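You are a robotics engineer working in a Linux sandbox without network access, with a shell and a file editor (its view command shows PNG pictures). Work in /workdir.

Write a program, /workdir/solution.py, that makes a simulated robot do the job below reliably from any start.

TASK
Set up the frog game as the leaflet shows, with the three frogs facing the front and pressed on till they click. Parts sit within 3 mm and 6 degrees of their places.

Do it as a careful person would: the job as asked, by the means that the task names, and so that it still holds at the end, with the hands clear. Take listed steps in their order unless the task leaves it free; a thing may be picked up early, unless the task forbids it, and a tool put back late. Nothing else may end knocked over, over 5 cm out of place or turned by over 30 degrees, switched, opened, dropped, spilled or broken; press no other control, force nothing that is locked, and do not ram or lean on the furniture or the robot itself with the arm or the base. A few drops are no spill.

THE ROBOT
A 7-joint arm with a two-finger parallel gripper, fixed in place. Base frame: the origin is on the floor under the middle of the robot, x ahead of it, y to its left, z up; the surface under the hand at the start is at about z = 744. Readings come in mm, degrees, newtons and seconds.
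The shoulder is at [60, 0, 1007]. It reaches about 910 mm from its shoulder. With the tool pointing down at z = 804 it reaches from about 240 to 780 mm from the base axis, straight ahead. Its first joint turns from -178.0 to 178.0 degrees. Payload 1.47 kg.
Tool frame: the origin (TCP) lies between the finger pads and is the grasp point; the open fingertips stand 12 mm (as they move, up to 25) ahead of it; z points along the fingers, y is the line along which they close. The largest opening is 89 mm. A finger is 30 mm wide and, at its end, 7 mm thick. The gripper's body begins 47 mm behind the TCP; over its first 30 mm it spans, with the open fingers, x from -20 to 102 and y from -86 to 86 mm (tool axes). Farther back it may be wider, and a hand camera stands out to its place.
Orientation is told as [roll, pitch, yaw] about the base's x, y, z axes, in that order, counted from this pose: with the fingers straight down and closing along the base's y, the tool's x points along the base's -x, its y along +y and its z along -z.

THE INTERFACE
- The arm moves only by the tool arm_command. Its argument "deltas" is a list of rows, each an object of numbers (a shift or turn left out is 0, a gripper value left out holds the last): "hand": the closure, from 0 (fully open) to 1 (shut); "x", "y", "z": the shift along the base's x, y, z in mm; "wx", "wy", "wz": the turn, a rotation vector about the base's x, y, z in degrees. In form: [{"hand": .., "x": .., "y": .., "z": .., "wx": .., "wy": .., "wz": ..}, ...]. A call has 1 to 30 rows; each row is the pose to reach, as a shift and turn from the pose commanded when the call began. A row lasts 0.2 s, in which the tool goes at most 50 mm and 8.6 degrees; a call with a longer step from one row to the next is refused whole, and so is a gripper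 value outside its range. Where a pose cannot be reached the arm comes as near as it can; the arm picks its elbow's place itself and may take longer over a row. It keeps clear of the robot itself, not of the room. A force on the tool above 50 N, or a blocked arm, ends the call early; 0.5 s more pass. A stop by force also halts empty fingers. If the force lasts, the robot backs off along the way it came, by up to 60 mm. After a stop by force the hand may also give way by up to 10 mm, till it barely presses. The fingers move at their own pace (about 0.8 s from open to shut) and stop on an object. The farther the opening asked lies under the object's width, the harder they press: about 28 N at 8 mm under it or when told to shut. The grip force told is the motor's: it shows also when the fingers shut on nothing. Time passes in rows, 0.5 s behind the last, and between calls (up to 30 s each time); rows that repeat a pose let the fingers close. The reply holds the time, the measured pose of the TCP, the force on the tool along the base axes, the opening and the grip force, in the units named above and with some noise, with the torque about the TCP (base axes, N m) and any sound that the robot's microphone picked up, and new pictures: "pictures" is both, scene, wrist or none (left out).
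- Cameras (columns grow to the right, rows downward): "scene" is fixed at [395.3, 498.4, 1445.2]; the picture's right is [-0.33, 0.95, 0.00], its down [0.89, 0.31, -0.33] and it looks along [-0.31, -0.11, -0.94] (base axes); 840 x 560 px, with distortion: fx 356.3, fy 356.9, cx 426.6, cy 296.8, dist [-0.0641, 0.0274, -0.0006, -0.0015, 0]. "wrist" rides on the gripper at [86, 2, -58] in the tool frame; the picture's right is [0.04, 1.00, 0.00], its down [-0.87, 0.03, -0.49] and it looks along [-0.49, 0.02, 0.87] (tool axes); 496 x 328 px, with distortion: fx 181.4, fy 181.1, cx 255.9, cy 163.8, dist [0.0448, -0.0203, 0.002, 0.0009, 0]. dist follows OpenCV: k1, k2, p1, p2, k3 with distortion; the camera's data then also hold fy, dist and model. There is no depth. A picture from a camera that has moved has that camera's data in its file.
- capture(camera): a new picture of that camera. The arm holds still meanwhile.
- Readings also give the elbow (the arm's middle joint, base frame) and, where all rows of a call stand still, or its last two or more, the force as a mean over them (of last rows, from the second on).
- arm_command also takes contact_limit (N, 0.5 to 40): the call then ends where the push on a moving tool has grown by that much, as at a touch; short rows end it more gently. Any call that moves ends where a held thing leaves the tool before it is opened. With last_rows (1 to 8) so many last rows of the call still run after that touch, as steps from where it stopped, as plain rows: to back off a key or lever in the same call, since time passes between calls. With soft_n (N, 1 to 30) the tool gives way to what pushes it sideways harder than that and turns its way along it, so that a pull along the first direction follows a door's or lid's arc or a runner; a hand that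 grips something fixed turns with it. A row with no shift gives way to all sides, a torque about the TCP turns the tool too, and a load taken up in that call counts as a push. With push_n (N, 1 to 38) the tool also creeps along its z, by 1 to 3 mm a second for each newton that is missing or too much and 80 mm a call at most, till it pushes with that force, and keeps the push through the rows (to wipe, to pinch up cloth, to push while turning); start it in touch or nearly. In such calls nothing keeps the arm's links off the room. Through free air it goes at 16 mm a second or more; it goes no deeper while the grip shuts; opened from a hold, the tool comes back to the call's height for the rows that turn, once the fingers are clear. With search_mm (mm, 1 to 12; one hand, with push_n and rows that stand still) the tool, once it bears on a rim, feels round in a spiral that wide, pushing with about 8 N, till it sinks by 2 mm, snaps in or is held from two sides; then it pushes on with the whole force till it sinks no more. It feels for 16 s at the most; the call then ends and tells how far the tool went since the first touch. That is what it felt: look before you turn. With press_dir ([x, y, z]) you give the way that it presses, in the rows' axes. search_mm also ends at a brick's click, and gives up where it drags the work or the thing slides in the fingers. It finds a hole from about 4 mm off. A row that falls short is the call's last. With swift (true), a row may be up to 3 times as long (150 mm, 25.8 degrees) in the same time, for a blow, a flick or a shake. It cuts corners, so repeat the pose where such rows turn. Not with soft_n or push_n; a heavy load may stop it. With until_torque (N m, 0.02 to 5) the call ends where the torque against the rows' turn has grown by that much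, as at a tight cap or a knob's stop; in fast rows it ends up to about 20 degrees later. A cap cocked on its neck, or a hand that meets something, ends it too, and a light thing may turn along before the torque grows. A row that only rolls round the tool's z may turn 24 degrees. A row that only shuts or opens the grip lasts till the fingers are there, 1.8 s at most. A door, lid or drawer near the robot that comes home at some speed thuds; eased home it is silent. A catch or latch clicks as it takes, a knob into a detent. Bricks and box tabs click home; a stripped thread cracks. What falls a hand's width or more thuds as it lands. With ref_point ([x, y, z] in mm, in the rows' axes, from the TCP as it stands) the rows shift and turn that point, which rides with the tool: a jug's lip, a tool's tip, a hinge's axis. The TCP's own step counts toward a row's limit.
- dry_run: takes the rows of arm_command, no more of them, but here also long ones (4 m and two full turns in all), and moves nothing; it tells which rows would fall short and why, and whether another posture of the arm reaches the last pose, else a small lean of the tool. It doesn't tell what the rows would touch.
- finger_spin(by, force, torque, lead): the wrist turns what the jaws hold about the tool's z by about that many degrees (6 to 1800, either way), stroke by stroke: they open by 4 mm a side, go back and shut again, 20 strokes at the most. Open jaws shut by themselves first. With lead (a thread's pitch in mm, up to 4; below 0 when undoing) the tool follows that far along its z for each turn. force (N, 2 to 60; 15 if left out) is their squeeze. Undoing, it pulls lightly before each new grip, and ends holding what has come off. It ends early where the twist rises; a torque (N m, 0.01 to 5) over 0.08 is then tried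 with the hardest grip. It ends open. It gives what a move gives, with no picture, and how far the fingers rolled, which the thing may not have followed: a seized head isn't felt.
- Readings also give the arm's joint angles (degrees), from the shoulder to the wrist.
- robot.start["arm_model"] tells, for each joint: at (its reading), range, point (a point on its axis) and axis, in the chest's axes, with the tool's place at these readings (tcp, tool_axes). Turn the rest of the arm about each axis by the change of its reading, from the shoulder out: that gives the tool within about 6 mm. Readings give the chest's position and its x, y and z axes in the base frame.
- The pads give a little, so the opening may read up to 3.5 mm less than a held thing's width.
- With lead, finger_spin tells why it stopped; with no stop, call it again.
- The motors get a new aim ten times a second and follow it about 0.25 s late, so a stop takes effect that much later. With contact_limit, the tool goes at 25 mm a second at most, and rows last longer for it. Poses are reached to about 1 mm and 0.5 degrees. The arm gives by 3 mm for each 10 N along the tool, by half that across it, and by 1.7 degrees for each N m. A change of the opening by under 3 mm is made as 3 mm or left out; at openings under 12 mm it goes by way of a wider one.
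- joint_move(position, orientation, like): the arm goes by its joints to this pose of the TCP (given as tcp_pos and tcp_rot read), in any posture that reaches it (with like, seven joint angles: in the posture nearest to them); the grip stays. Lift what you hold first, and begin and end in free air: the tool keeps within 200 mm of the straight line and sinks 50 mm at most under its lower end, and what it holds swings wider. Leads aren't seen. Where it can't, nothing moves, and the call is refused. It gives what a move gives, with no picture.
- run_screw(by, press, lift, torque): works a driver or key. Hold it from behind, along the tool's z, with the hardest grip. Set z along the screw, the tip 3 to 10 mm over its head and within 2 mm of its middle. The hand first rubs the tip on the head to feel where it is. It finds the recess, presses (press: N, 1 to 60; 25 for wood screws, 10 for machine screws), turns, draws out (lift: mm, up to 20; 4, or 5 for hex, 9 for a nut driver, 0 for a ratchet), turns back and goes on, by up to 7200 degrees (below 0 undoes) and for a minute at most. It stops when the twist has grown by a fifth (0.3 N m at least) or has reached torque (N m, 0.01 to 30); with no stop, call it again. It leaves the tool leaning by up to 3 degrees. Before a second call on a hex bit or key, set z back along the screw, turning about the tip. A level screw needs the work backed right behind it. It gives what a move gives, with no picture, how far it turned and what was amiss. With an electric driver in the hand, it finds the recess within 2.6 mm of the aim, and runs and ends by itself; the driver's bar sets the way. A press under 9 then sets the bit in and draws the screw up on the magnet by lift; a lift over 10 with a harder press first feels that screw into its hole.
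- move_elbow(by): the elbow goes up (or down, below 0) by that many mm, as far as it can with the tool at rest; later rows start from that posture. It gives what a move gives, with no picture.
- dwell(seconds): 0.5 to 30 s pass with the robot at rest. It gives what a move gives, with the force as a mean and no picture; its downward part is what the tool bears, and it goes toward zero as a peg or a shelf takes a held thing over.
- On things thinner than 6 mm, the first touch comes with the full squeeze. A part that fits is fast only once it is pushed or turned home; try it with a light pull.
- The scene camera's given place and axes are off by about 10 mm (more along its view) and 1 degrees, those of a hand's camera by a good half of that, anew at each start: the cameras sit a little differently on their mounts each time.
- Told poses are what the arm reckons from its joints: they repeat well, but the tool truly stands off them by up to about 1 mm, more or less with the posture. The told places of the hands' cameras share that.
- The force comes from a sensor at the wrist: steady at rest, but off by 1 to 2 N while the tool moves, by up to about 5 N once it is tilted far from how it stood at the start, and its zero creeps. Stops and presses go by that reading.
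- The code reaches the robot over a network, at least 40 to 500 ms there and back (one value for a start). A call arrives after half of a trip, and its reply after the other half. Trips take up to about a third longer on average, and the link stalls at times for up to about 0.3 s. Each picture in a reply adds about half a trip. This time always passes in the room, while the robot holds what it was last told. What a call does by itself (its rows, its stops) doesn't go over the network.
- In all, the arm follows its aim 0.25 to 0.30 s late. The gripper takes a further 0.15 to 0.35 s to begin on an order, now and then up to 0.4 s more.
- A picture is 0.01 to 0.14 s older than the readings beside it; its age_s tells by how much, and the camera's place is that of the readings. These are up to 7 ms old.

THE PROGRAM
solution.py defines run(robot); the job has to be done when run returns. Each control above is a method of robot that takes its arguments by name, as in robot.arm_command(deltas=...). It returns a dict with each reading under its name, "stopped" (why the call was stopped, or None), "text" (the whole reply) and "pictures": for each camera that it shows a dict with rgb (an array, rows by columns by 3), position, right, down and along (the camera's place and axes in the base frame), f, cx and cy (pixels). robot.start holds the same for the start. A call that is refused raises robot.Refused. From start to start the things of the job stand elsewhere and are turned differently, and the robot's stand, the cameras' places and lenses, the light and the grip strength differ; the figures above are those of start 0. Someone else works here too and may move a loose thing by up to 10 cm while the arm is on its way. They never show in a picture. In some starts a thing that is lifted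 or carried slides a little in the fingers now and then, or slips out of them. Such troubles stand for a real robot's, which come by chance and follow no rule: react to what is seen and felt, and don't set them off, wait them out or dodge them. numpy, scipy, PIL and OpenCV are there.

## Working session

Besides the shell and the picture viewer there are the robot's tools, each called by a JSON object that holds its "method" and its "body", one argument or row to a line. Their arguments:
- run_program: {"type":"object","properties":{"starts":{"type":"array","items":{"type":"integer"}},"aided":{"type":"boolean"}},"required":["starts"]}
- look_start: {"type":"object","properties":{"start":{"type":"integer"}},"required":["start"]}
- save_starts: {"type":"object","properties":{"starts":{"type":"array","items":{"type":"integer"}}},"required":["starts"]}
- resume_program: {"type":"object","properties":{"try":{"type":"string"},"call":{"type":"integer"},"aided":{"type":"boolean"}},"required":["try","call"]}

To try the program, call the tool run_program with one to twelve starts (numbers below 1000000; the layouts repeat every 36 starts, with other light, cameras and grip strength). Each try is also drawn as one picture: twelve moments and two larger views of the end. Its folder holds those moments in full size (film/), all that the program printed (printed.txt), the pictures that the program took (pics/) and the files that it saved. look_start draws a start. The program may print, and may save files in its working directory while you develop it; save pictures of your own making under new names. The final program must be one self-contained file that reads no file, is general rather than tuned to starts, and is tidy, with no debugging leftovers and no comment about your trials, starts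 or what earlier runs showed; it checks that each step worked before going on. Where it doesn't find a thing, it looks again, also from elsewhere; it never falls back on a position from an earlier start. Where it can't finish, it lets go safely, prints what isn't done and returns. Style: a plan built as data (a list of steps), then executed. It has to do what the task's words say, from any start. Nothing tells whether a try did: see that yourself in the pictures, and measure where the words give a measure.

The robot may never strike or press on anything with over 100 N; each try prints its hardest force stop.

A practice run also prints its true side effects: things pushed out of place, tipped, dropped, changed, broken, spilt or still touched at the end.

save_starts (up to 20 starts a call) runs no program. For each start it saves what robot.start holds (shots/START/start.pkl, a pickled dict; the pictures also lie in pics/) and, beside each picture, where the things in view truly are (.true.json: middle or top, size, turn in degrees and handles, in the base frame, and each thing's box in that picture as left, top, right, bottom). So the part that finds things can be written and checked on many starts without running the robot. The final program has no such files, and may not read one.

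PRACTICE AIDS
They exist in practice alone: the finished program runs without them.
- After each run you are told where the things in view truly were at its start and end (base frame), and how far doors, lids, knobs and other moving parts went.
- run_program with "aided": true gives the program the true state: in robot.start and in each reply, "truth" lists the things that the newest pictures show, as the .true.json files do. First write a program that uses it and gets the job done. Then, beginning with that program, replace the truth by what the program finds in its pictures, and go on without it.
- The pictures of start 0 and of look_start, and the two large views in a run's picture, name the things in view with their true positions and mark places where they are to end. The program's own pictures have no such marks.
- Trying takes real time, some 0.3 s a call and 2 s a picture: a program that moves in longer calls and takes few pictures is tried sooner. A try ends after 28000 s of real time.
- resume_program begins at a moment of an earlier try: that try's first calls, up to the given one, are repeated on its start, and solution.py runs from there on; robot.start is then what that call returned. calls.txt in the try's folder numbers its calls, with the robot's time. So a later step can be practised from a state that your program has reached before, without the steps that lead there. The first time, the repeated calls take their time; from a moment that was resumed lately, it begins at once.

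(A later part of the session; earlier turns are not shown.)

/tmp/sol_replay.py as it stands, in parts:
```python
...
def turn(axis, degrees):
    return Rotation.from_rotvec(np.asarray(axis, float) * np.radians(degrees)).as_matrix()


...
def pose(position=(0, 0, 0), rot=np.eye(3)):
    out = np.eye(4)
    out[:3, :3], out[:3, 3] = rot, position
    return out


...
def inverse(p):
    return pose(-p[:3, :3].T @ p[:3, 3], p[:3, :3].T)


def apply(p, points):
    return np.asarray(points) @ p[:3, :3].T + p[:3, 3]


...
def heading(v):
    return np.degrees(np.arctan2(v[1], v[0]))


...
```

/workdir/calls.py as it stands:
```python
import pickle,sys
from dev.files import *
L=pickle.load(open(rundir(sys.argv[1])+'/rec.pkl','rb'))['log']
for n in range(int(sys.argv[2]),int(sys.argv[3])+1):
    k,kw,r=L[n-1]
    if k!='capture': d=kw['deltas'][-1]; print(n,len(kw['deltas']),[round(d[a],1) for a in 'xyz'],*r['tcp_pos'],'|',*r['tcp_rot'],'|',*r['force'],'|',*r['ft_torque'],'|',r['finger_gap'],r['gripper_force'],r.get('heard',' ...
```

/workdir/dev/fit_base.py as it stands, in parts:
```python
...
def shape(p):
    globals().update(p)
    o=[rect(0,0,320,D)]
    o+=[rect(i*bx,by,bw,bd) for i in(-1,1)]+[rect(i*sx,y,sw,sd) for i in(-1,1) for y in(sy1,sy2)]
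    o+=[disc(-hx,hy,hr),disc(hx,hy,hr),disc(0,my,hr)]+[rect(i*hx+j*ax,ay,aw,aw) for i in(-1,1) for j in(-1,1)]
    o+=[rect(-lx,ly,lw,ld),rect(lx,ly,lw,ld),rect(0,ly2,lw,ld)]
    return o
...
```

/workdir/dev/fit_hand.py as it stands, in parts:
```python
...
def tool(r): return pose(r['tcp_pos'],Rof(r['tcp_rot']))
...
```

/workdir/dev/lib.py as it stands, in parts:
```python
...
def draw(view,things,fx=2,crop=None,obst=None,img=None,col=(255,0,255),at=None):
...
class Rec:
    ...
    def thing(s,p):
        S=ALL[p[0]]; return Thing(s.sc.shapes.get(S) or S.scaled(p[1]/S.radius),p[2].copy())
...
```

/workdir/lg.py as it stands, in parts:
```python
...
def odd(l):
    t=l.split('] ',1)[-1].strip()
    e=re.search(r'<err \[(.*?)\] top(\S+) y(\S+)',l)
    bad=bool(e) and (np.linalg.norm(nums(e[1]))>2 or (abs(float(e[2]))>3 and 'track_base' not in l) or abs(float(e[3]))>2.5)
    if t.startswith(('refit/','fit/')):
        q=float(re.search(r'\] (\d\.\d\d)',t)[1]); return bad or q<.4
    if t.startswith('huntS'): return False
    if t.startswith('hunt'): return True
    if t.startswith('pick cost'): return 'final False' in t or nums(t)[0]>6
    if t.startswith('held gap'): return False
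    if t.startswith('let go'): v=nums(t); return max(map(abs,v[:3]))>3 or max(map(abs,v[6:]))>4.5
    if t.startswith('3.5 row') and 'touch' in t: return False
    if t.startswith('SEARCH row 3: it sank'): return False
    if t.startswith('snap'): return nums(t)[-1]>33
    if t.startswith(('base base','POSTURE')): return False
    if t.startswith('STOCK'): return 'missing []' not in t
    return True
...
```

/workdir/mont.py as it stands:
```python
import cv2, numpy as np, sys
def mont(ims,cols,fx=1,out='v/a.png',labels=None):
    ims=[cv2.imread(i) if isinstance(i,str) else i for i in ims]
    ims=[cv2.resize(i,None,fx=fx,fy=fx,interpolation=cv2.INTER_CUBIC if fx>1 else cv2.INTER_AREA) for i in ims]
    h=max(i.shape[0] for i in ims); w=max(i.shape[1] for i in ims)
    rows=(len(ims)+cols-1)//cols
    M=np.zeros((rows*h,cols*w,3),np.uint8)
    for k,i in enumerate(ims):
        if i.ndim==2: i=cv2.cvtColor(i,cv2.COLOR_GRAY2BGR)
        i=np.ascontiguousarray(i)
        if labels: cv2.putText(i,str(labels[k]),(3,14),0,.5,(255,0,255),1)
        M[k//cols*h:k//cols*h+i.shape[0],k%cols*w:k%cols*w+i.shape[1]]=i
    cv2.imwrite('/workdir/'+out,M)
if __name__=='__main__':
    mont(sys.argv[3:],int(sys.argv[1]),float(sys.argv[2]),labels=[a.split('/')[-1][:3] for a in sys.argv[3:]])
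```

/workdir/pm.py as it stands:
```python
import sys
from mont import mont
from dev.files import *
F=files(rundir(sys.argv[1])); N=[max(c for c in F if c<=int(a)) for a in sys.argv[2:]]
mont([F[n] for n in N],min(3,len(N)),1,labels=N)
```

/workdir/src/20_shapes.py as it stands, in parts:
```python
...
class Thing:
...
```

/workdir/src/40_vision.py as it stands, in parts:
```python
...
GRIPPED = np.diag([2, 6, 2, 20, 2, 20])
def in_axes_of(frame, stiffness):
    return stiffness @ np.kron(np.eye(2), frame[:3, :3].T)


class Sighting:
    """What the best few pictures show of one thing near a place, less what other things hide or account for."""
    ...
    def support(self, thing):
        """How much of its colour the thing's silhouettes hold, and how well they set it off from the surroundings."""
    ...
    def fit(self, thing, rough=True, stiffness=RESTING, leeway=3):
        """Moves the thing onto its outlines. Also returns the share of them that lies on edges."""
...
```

```bash
cd /workdir && sed -i "s/    if t.startswith('3.5 row') and 'touch' in t: return False/    if t.startswith(('3.5 row','4 row')) and 'touch' in t: return False\n    if t.startswith('NOWAY') and int(nums(l)[0])<12: return False/; s/    bad=bool(e) and/    bad=bool(e) and not re.search(r't(9|10)\\\\d\/',l) and/; s/nums(e\[1\]))>2 /nums(e[1]))>3 /" lg.py && python3 lg.py 018/116 | sed -n '/back board/,$p' | head -24 | cut -c1-130; python3 lg.py 018/142 | tail -22 | head -12 | cut -c1-130; grep STOCK runs/018_start11[56]/dev.txt | cut -c1-200; python3 pm.py 018/142 469 477 479 495 500 505; python3 calls.py 018/129 93 96
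```

```text
[396] == back board
[407] NOWAY
[407] TROUBLE there is no clear way
[427] NOWAY
[427] TROUBLE there is no clear way
[448] NOWAY
[448] TROUBLE there is no clear way
[459] SEARCH [-6.2, -11.1, -1.8] F [5.5, 3.0, 6.7]
[459] let go: off [10.6 4.1 -1.7 -0. 0.8 -3.9] F [5.5 3. 6.7]
[466] refit/follow_up back board [ 0.1 2.8 0.1 0. 0.1 -1.7] 0.36 <err [8.9 9.1] top-0.3 y2.2 t0/0>
[466] hunt back board [217. 581. 808.] yaw-143 up 0.29 | back board [264. 553. 738.] yaw-164 up[0. 1. 0.] 0.00
[469] refit/pick back board [ 0.2 -0.8 0. 0. -0. -0.2] 0.33 <err [8.3 9.6] top-0.3 y2.1 t0/0>
[472] NOWAY
[472] TROUBLE there is no clear way
[475] fit/check_hold 1 [ 0.1 0.4 -0.7 -0. -0.3 -0.1] 0.99 <err [9.7 7.7] top-1.0 y-0.5 t0/1>
[487] refit/follow_up back board [ 2.9 1. -0.1 -0.2 -0.4 -0.3] 0.53 <err [8.1 5.5] top-0.4 y-0.0 t0/0>
[490] refit/pick back board [ 0.5 -0.1 0. 0. -0.1 -0.1] 0.89 <err [7.6 5.3] top-0.4 y-0.1 t0/0>
[493] NOWAY
[493] TROUBLE there is no clear way
[496] fit/check_hold 1 [ 0.1 0.7 -0.3 -0.1 -0.2 -0.1] 1.00 <err [7. 5.9] top-0.3 y-0.2 t0/0>
[510] refit/follow_up back board [ 4.7 -0. -0.2 -0. -0.1 -0.5] 0.59 <err [3.3 2.8] top-0.6 y-0.6 t0/0>
[513] refit/pick back board [-0. 0.6 -0. -0. 0. 0.2] 0.87 <err [3.6 2.3] top-0.6 y-0.3 t0/0>
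[516] NOWAY
[516] TROUBLE there is no clear way
[479] hunt side board [217. 591. 746.] yaw18 up[-0. -1. -0.] 0.37 <err [ 29.9 -16.7] top-19.7 y0.0 t90/90> | side board [160. 643.
[483] refit/follow_up side board [ 0.1 -0.1 -2. -0. -0.7 0.1] 0.25 <err [ 30.6 -18.8] top-19.5 y0.0 t90/90>
[483] hunt side board [160. 644. 791.] yaw28 up 0.12 | side board [134. 695. 791.] yaw28 up 0.08
[483] TROUBLE in recover the side board is not where it was
[514] refit/follow_up side board [ 0.1 0.4 -0. 0. -0. -0.2] 0.13 <err [-62.9 93.8] top67.0 y169.4 t0/90>
[514] hunt side board [236. 607. 746.] yaw36 up[-0. 1. 0.] 0.22 | side board [112. 683. 791.] yaw-153 up 0.11
[514] TROUBLE the side board is not where it was
[546] refit/follow_up side board [ 0.2 -0.7 -0. -0. 0. -0.2] 0.11 <err [-62.5 93.8] top67.0 y-10.3 t0/90>
[546] hunt side board [134. 694. 791.] yaw28 up 0.09 | side board [188. 592. 791.] yaw28 up 0.08
[546] TROUBLE the side board is not where it was
[579] refit/follow_up side board [ 0.4 0.2 -0. -0.1 0. 0.1] 0.14 <err [-36.2 42.2] top67.0 y169.3 t0/90>
[579] hunt side board [139. 632. 791.] yaw-153 up 0.11 | side board [112. 684. 791.] yaw-153 up 0.09
runs/018_start115/dev.txt:[33] STOCK 16 views; missing [] leaflet [458. 684. 772.] yaw-63 up[-0.  -0.6  0.8] board holder [ 74. 762. 745.] yaw41 up arch holder [423. 201. 745.] yaw119 up
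runs/018_start116/dev.txt:[33] STOCK 16 views; missing [] leaflet [631. 620. 772.] yaw-52 up[-0.  -0.6  0.8] board holder [180. 628. 744.] yaw38 up arch holder [607. 109. 744.] yaw145 up
93 2 [0.0, 0.0, 20.0] 11.5 621.1 788.3 | -0.2 -30.8 65.8 | -0.4 -0.8 -2.7 | 0.22 -0.11 0.0 | 39.6 28.0 
94 30 [-5.5, -0.4, 83.9] 5.8 621.4 872.4 | 43.6 29.7 -87.7 | -1.0 -1.1 -3.3 | 0.25 -0.33 0.07 | 39.6 27.9 
95 8 [-2.4, 9.6, 16.3] 5.4 624.5 877.0 | 38.6 41.2 -101.3 | -0.9 -1.5 -3.2 | 0.27 -0.3 0.12 | 39.6 27.7 
96 30 [4.8, -3.5, 8.3] 9.8 620.4 886.2 | 2.3 -31.2 58.7 | -0.3 -0.5 -2.7 | 0.19 -0.09 0.0 | 39.6 27.9 
```

View /workdir/v/a.png

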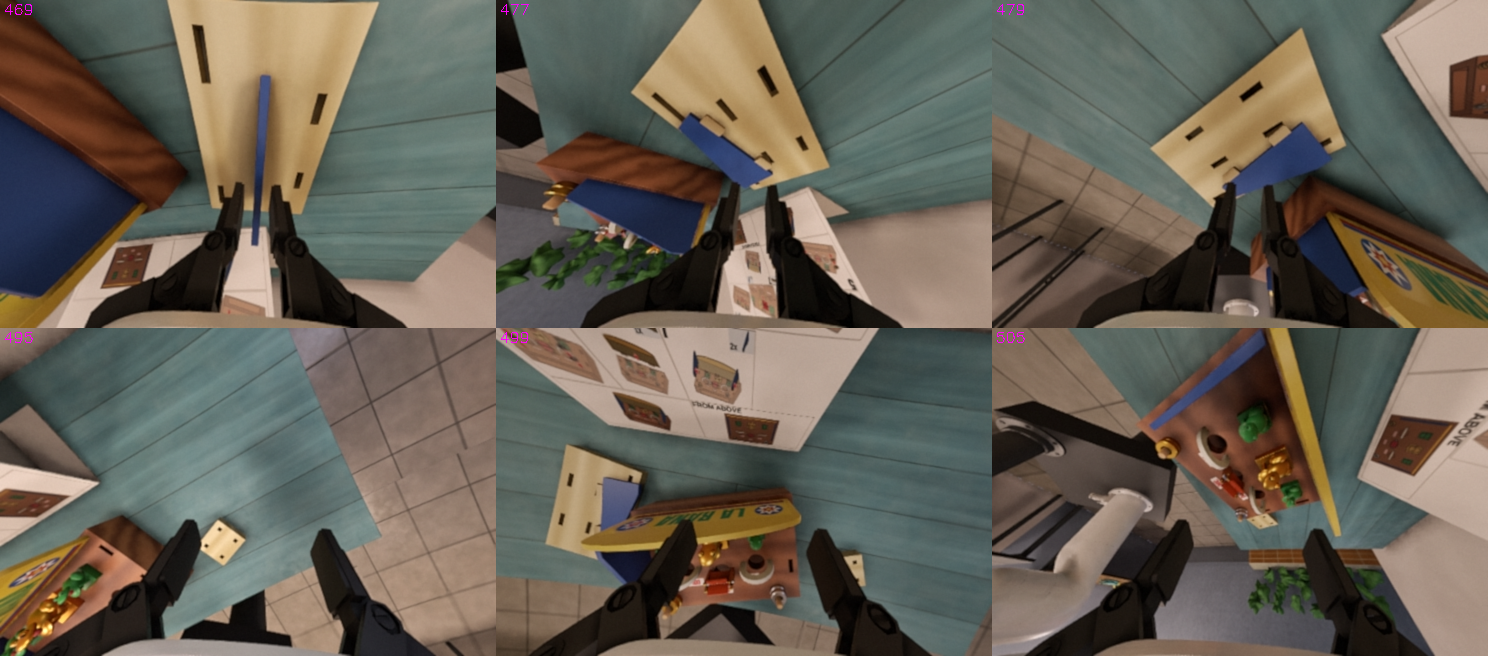

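```bash
cd /workdir && python3 - <<'E'
import pickle,glob,re
L=pickle.load(open('/workdir/runs/018_start129/rec.pkl','rb'))['log']
for n in (93,94,95,96): print(L[n-1][2]['joint angles'],L[n-1][2]['elbow'])
# drops: time since lift, height
for f in sorted(glob.glob('runs/01[5-8]_*/rec.pkl')):
    L=pickle.load(open(f,'rb'))['log']; tg=None; k0=0
    for n,(k,kw,r) in enumerate(L):
        if k!='arm_command': continue
        if len(kw['deltas'])==1 and r['gripper_force']>15 and 'hand' in kw['deltas'][0]: tg,p=r['t'],r['tcp_pos']; k0+=kw['deltas'][0]['hand']<1 or r['finger_gap']<10; w=r['finger_gap']
        if 'left the tool' in str(r['stopped']): print(f[5:17],n+1,'grip#',k0,'w',w,'dt %.1f'%(r['t']-tg),'d',[round(a-b) for a,b in zip(r['tcp_pos'],p)],r.get('heard'))
    if '018' in f:
        s=[]; last=None
        for n,(k,kw,r) in enumerate(L):
            for t in r.get('truth',[]) if k=='capture' else []:
                if 'wheel' in t['name'] and t['centre'][2]>815 and t['centre'][2]<845 and t['tilt']!=last: last=t['tilt']; s.append('%d:%d'%(n+1,last))
        print('   W',f[14:17],*s[:22])
E
```

```text
[95.4, 32.8, -1.1, 110.8, -57.9, 16.5, -97.7] [42.0, 201.9, 1225.2]
[108.5, 32.4, 0.9, 99.1, -64.2, 58.7, 69.9] [-4.1, 191.1, 1225.8]
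[107.6, 34.0, 3.5, 96.9, -66.8, 63.3, 87.1] [-6.3, 197.0, 1220.0]
[70.6, 24.2, 29.7, 110.5, -57.6, 33.4, -98.5] [88.9, 160.9, 1256.1]
015_start138 62 grip# 1 w 32.9 dt 42.4 d [-421, 246, 90] None
015_start138 79 grip# 2 w 32.9 dt 5.9 d [154, -4, 44] None
015_start138 138 grip# 3 w 32.9 dt 9.0 d [127, -19, 43] None
015_start138 201 grip# 4 w 32.9 dt 33.7 d [-10, 0, 28] None
015_start138 218 grip# 5 w 32.9 dt 8.2 d [136, -35, 46] None
016_start109 160 grip# 6 w 36.3 dt 3.5 d [11, -20, 106] thud
017_start138 287 grip# 10 w 28.8 dt 3.3 d [0, 0, 110] None
017_start138 303 grip# 11 w 29.3 dt 2.0 d [0, 0, 20] None
018_start108 95 grip# 3 w 34.0 dt 7.5 d [-208, 456, 108] None
018_start108 220 grip# 8 w 61.6 dt 5.5 d [-5, 4, 74] None
   W 108 319:10 330:0 357:1
018_start109 259 grip# 11 w 29.2 dt 1.7 d [0, 0, 20] None
   W 109 171:23 182:80 184:81 190:96 192:99 198:90 341:89
   W 111 221:0 247:8 251:9
   W 113
   W 114 191:11 193:7 194:10 202:1 210:7 212:11 218:8 220:10 227:9
   W 115 268:3 280:10 289:5 298:12 300:11 308:0 463:1
   W 116 255:5 371:6
   W 119 182:5 201:10 209:3 219:10
   W 120 229:10 231:9 241:5 243:7 250:6 259:11 261:9 269:8 289:9
   W 129 242:12 247:8 254:9 274:16 277:13 285:9
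   W 135 201:5 203:11 204:13 206:9 213:7 222:10 224:12 231:9 241:10 243:8 245:9
018_start142 473 grip# 22 w 8.1 dt 4.5 d [0, 0, 190] thud
   W 142 239:9
```

```bash
cd /workdir
for s in 108 111 115 116 120 142; do echo $s $(grep "refit/.* paddle" runs/018_start$s/dev.txt | tail -n +3 | sed 's/.*wheel \[//; s/\].*//' | awk '{printf "%s ", $4}'); done; grep -h "refit/review" runs/018_*/dev.txt | sed 's/.*review //; s/\[.*\] \([01]\.[0-9][0-9]\).*/\1/' | awk '{v=$NF; $NF=""; a[$0]=a[$0]" "v} END{for(k in a) print k, a[k]}'
python3 -m dev.t_why 018/113 178 | awk 'NR%1==0' | cut -c1-130 | grep -v "00000.*00000" | head -30
cat > dev/t1.py <<'E'
from dev.lib import *
ims=[]
for name,n in (('018/111',161),('018/116',174),('018/116',211),('018/108',275)):
    R=Rec(name); e=R.of('hold',n)[0]; sc,(v,)=R.at(e); h=R.thing(e['held']); part=Thing(h.shape,v.tool@h.pose); S=Sighting(h.shape,part.centre,[v],sc.things); pads=pose(15*Z)
    o=dict(rough=False,stiffness=in_axes_of(v.tool,GRIPPED),leeway=6)
    F=[S.fit(Thing(h.shape,v.tool@pads@pose(rot=turn(Y,a))@inverse(pads)@h.pose),**o) for a in (0,-16,16)]+[S.fit(part,**dict(o,leeway=2))]
    print(name,n,[(round(q,2),np.round(S.support(t),2).tolist()) for t,q in F]); ims+=[draw(v,[part],3,60)]
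cv2.imwrite('v/a.png',np.hstack(ims))
E
python3 -m dev.t1
```

```text
108 -9. -10.3 0.9 2.4
111 0. 1.9 -11.
115 7.1 -6. 7.7 -6.7 7.7 0.2
116 -4.3 -1.2
120 8.4 -9. -7.3 5.8 -7.7 10.6
142 8.5 9.6 -9.2 -9.4 9.
arch   0.56 0.53 0.51 0.55 0.55 0.50 0.74 0.67 0.66 0.57 0.51 0.55 0.56 0.62 0.64 0.70 0.50 0.52
paddle wheel   0.69 0.76 0.60 0.57 0.57 0.67 0.76 0.53 0.77
back board   0.60 0.63 0.62 0.69 0.60 0.61 0.63 0.69 0.77
side board   0.80 0.78 0.72 0.78 0.62 0.62 0.62 0.75 0.64 0.54 0.57 0.52 0.78 0.77 0.73 0.78 0.70 0.82
[ 0.9  0.  -0.5] | -0.5 | 11111 q[51. 61. 79. 57.] room-37 h-57 | 11111 q[ 92. -49.  88. -39.] room-44 h23
[ 0.9  0.  -0.5] | 0.5 | 11111 q[  51.   61.   79. -123.] room-37 h3 | 11111 q[ 92. -49.  88. 141.] room4 h82
[ 0.7  0.  -0.7] | -0.7 | 11111 q[59. 49. 69. 63.] room-24 h-27 | 11111 q[ 99. -41.  76. -44.] room-15 h52
[ 0.7  0.  -0.7] | 0.7 | 11111 q[  59.   49.   69. -117.] room-24 h3 | 11111 q[ 99. -41.  76. 136.] room4 h82
[ 0.5  0.  -0.9] | -0.9 | 11111 q[62. 35. 61. 74.] room-22 h3 | 11111 q[106. -32.  63. -52.] room4 h82
[ 0.5  0.  -0.9] | 0.9 | 11111 q[  62.   35.   61. -106.] room-22 h3 | 11111 q[106. -32.  63. 128.] room4 h82
[ 0.3  0.  -1. ] | -1.0 | 11111 q[63. 18. 58. 87.] room-21 h3 | 11111 q[112. -18.  53. -64.] room4 h82
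[ 0.3  0.  -1. ] | 1.0 | 11111 q[ 63.  18.  58. -93.] room-21 h3 | 11111 q[112. -18.  53. 116.] room4 h82
[-0.  0. -1.] | -1.0 | 11111 q[ 58.   0.  61. 101.] room-19 h3 | 11111 q[116.   0.  46. -82.] room4 h82
[-0.  0. -1.] | 1.0 | 11111 q[ 58.   0.  61. -79.] room-19 h3 | 11111 q[116.   0.  46.  98.] room4 h82
[-0.3  0.  -1. ] | -1.0 | 11111 q[ 46. -15.  71. 111.] room-18 h3 | 11111 q[ 117.   21.   46. -102.] room4 h82
[-0.3  0.  -1. ] | 1.0 | 11111 q[ 46. -15.  71. -69.] room-18 h3 | 11111 q[117.  21.  46.  78.] room4 h82
[-0.5  0.  -0.9] | -0.9 | 00000 q[ 45. -28.  79. 119.] room-17 h3 | 11111 q[ 115.   39.   53. -119.] room4 h82
[-0.5  0.  -0.9] | 0.9 | 00000 q[ 45. -28.  79. -61.] room-17 h3 | 11111 q[115.  39.  53.  61.] room4 h82
[-0.7  0.  -0.7] | -0.7 | 00000 q[ 45. -39.  87. 125.] room-24 h3 | 11111 q[ 112.   51.   63. -132.] room4 h82
[-0.7  0.  -0.7] | 0.7 | 00000 q[ 45. -39.  87. -55.] room-24 h-27 | 11111 q[112.  51.  63.  48.] room-15 h52
[-0.9  0.  -0.5] | -0.5 | 00000 q[  2. -51. 109. 116.] room-25 h3 | 11111 q[ 108.   60.   75. -140.] room4 h82
[-0.9  0.  -0.5] | 0.5 | 00000 q[  2. -51. 109. -64.] room-25 h-56 | 11111 q[108.  60.  75.  40.] room-44 h23
[ 0.  -0.9 -0.5] | 0.0 | 11111 q[  99. -155.   26.  -17.] room-68 h-59 | 00000 q[  2.   7. 147.   9.] room-46 h21
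[ 0.  -0.9 -0.5] | -0.0 | 11111 q[  99. -155.   26.  163.] room-67 h3 | 00000 q[   2.    7.  147. -171.] room-19 h82
[ 0.  -0.7 -0.7] | 0.0 | 00000 q[  91. -121.    6.  -54.] room-69 h-30 | 10010 q[ 31.   5. 123.   7.] room-27 h50
[ 0.  -0.7 -0.7] | -0.0 | 00000 q[  91. -121.    6.  126.] room-62 h3 | 10010 q[  31.    5.  123. -173.] room-7 h82
[ 0.  -0.5 -0.9] | 0.0 | 00000 q[  98.  -34.    8. -139.] room-65 h2 | 11111 q[75.  3. 91.  6.] room-29 h81
[ 0.  -0.5 -0.9] | -0.0 | 00000 q[ 98. -34.   8.  41.] room-33 h3 | 11111 q[  75.    3.   91. -174.] room3 h82
[ 0.  -0.3 -1. ] | 0.0 | 11111 q[  84.   -6.   32. -164.] room-42 h3 | 11111 q[98.  2. 68.  7.] room-8 h82
[ 0.  -0.3 -1. ] | -0.0 | 11111 q[84. -6. 32. 16.] room-10 h3 | 11111 q[  98.    2.   68. -173.] room3 h82
[ 0. -0. -1.] | 0.0 | 11111 q[  58.    0.   61. -169.] room-35 h3 | 11111 q[116.   0.  45.   8.] room3 h83
[ 0. -0. -1.] | -0.0 | 11111 q[58.  0. 61. 11.] room-0 h3 | 11111 q[ 116.    0.   45. -172.] room3 h83
[ 0.   0.3 -1. ] | 0.0 | 00000 q[  40.    2.   85. -171.] room-25 h3 | 11111 q[131.  -6.  22.  14.] room3 h82
[ 0.   0.3 -1. ] | -0.0 | 00000 q[40.  2. 85.  9.] room-23 h3 | 11111 q[ 131.   -6.   22. -166.] room3 h82
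018/111 161 [(np.float64(0.51), [1593.91, 0.48]), (np.float64(0.65), [1511.33, 0.42]), (np.float64(0.64), [1793.43, 0.51]), (np.float64(0.59), [1547.05, 0.47])]
018/116 174 [(np.float64(0.5), [2092.5, 0.6]), (np.float64(0.57), [1852.09, 0.54]), (np.float64(0.63), [2217.68, 0.61]), (np.float64(0.53), [1905.64, 0.58])]
018/116 211 [(np.float64(0.56), [2085.0, 0.63]), (np.float64(0.53), [1859.67, 0.57]), (np.float64(0.36), [1896.71, 0.45]), (np.float64(0.51), [1915.71, 0.6])]
018/108 275 [(np.float64(0.77), [2495.54, 0.83]), (np.float64(0.54), [2215.92, 0.69]), (np.float64(0.5), [2189.97, 0.28]), (np.float64(0.43), [2397.8, 0.71])]
```

View /workdir/v/a.png

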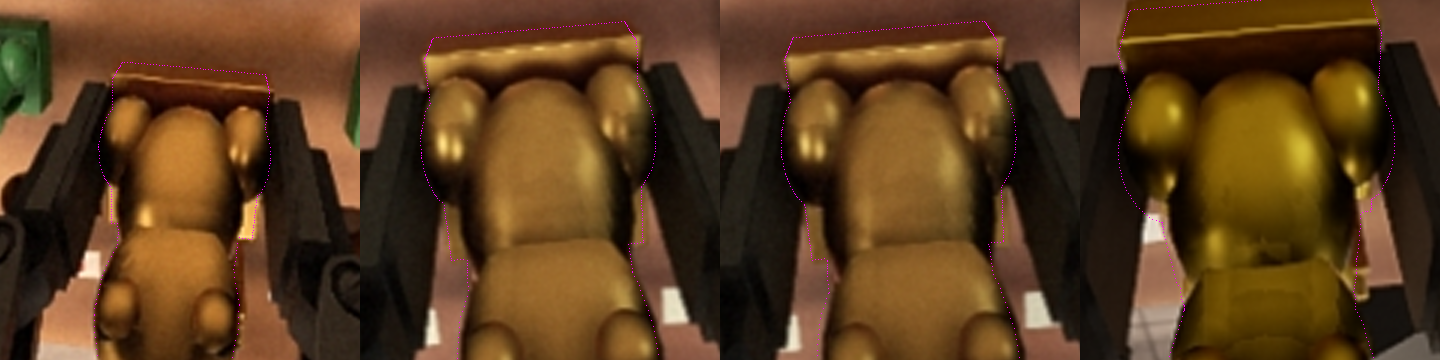

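```bash
cd /workdir && cat > dev/t1.py <<'E'
from dev.lib import *
ims=[]
for name,n in (('018/113',178),('018/115',442)):
    R=Rec(name); e=R.of('follow_up',n)[0]; sc,vs=R.at(e); T=[t for t in sc.things if t.shape.name in('leaflet','board holder','back board','side board','paddle wheel')]
    ims.append(np.hstack([draw(v,T,1.5) for v in vs]))
    if n==178:
        L=[t for t in T if t.shape.name=='leaflet'][0]; w=sc.things[e['i']]; print(apply(inverse(L.pose),w.centre),apply(inverse(sc.base.pose),w.centre),L.shape.blocks,[t for v in vs for t in v.truth if 'leaflet' in t['name']][0], heading(L.pose[:,0]),apply(L.pose,L.shape.points).mean(0))
cv2.imwrite('v/b.png',np.vstack(ims))
E
python3 -m dev.t1
```

```text
[ 81.44 -74.14 -36.02] [ 21.97 143.93 -53.79] [[[-219.35   -3.21    0.  ]
  [ 219.35  149.8   332.77]]] {'name': 'leaflet', 'centre': [632.0, 659.0, 862.0], 'size': [416.0, 191.0, 263.0], 'yaw': -46.0, 'tilt': 0, 'foot_top_z': [731.0, 994.0]} -45.53001871682814 [632.52 660.93 865.93]
```

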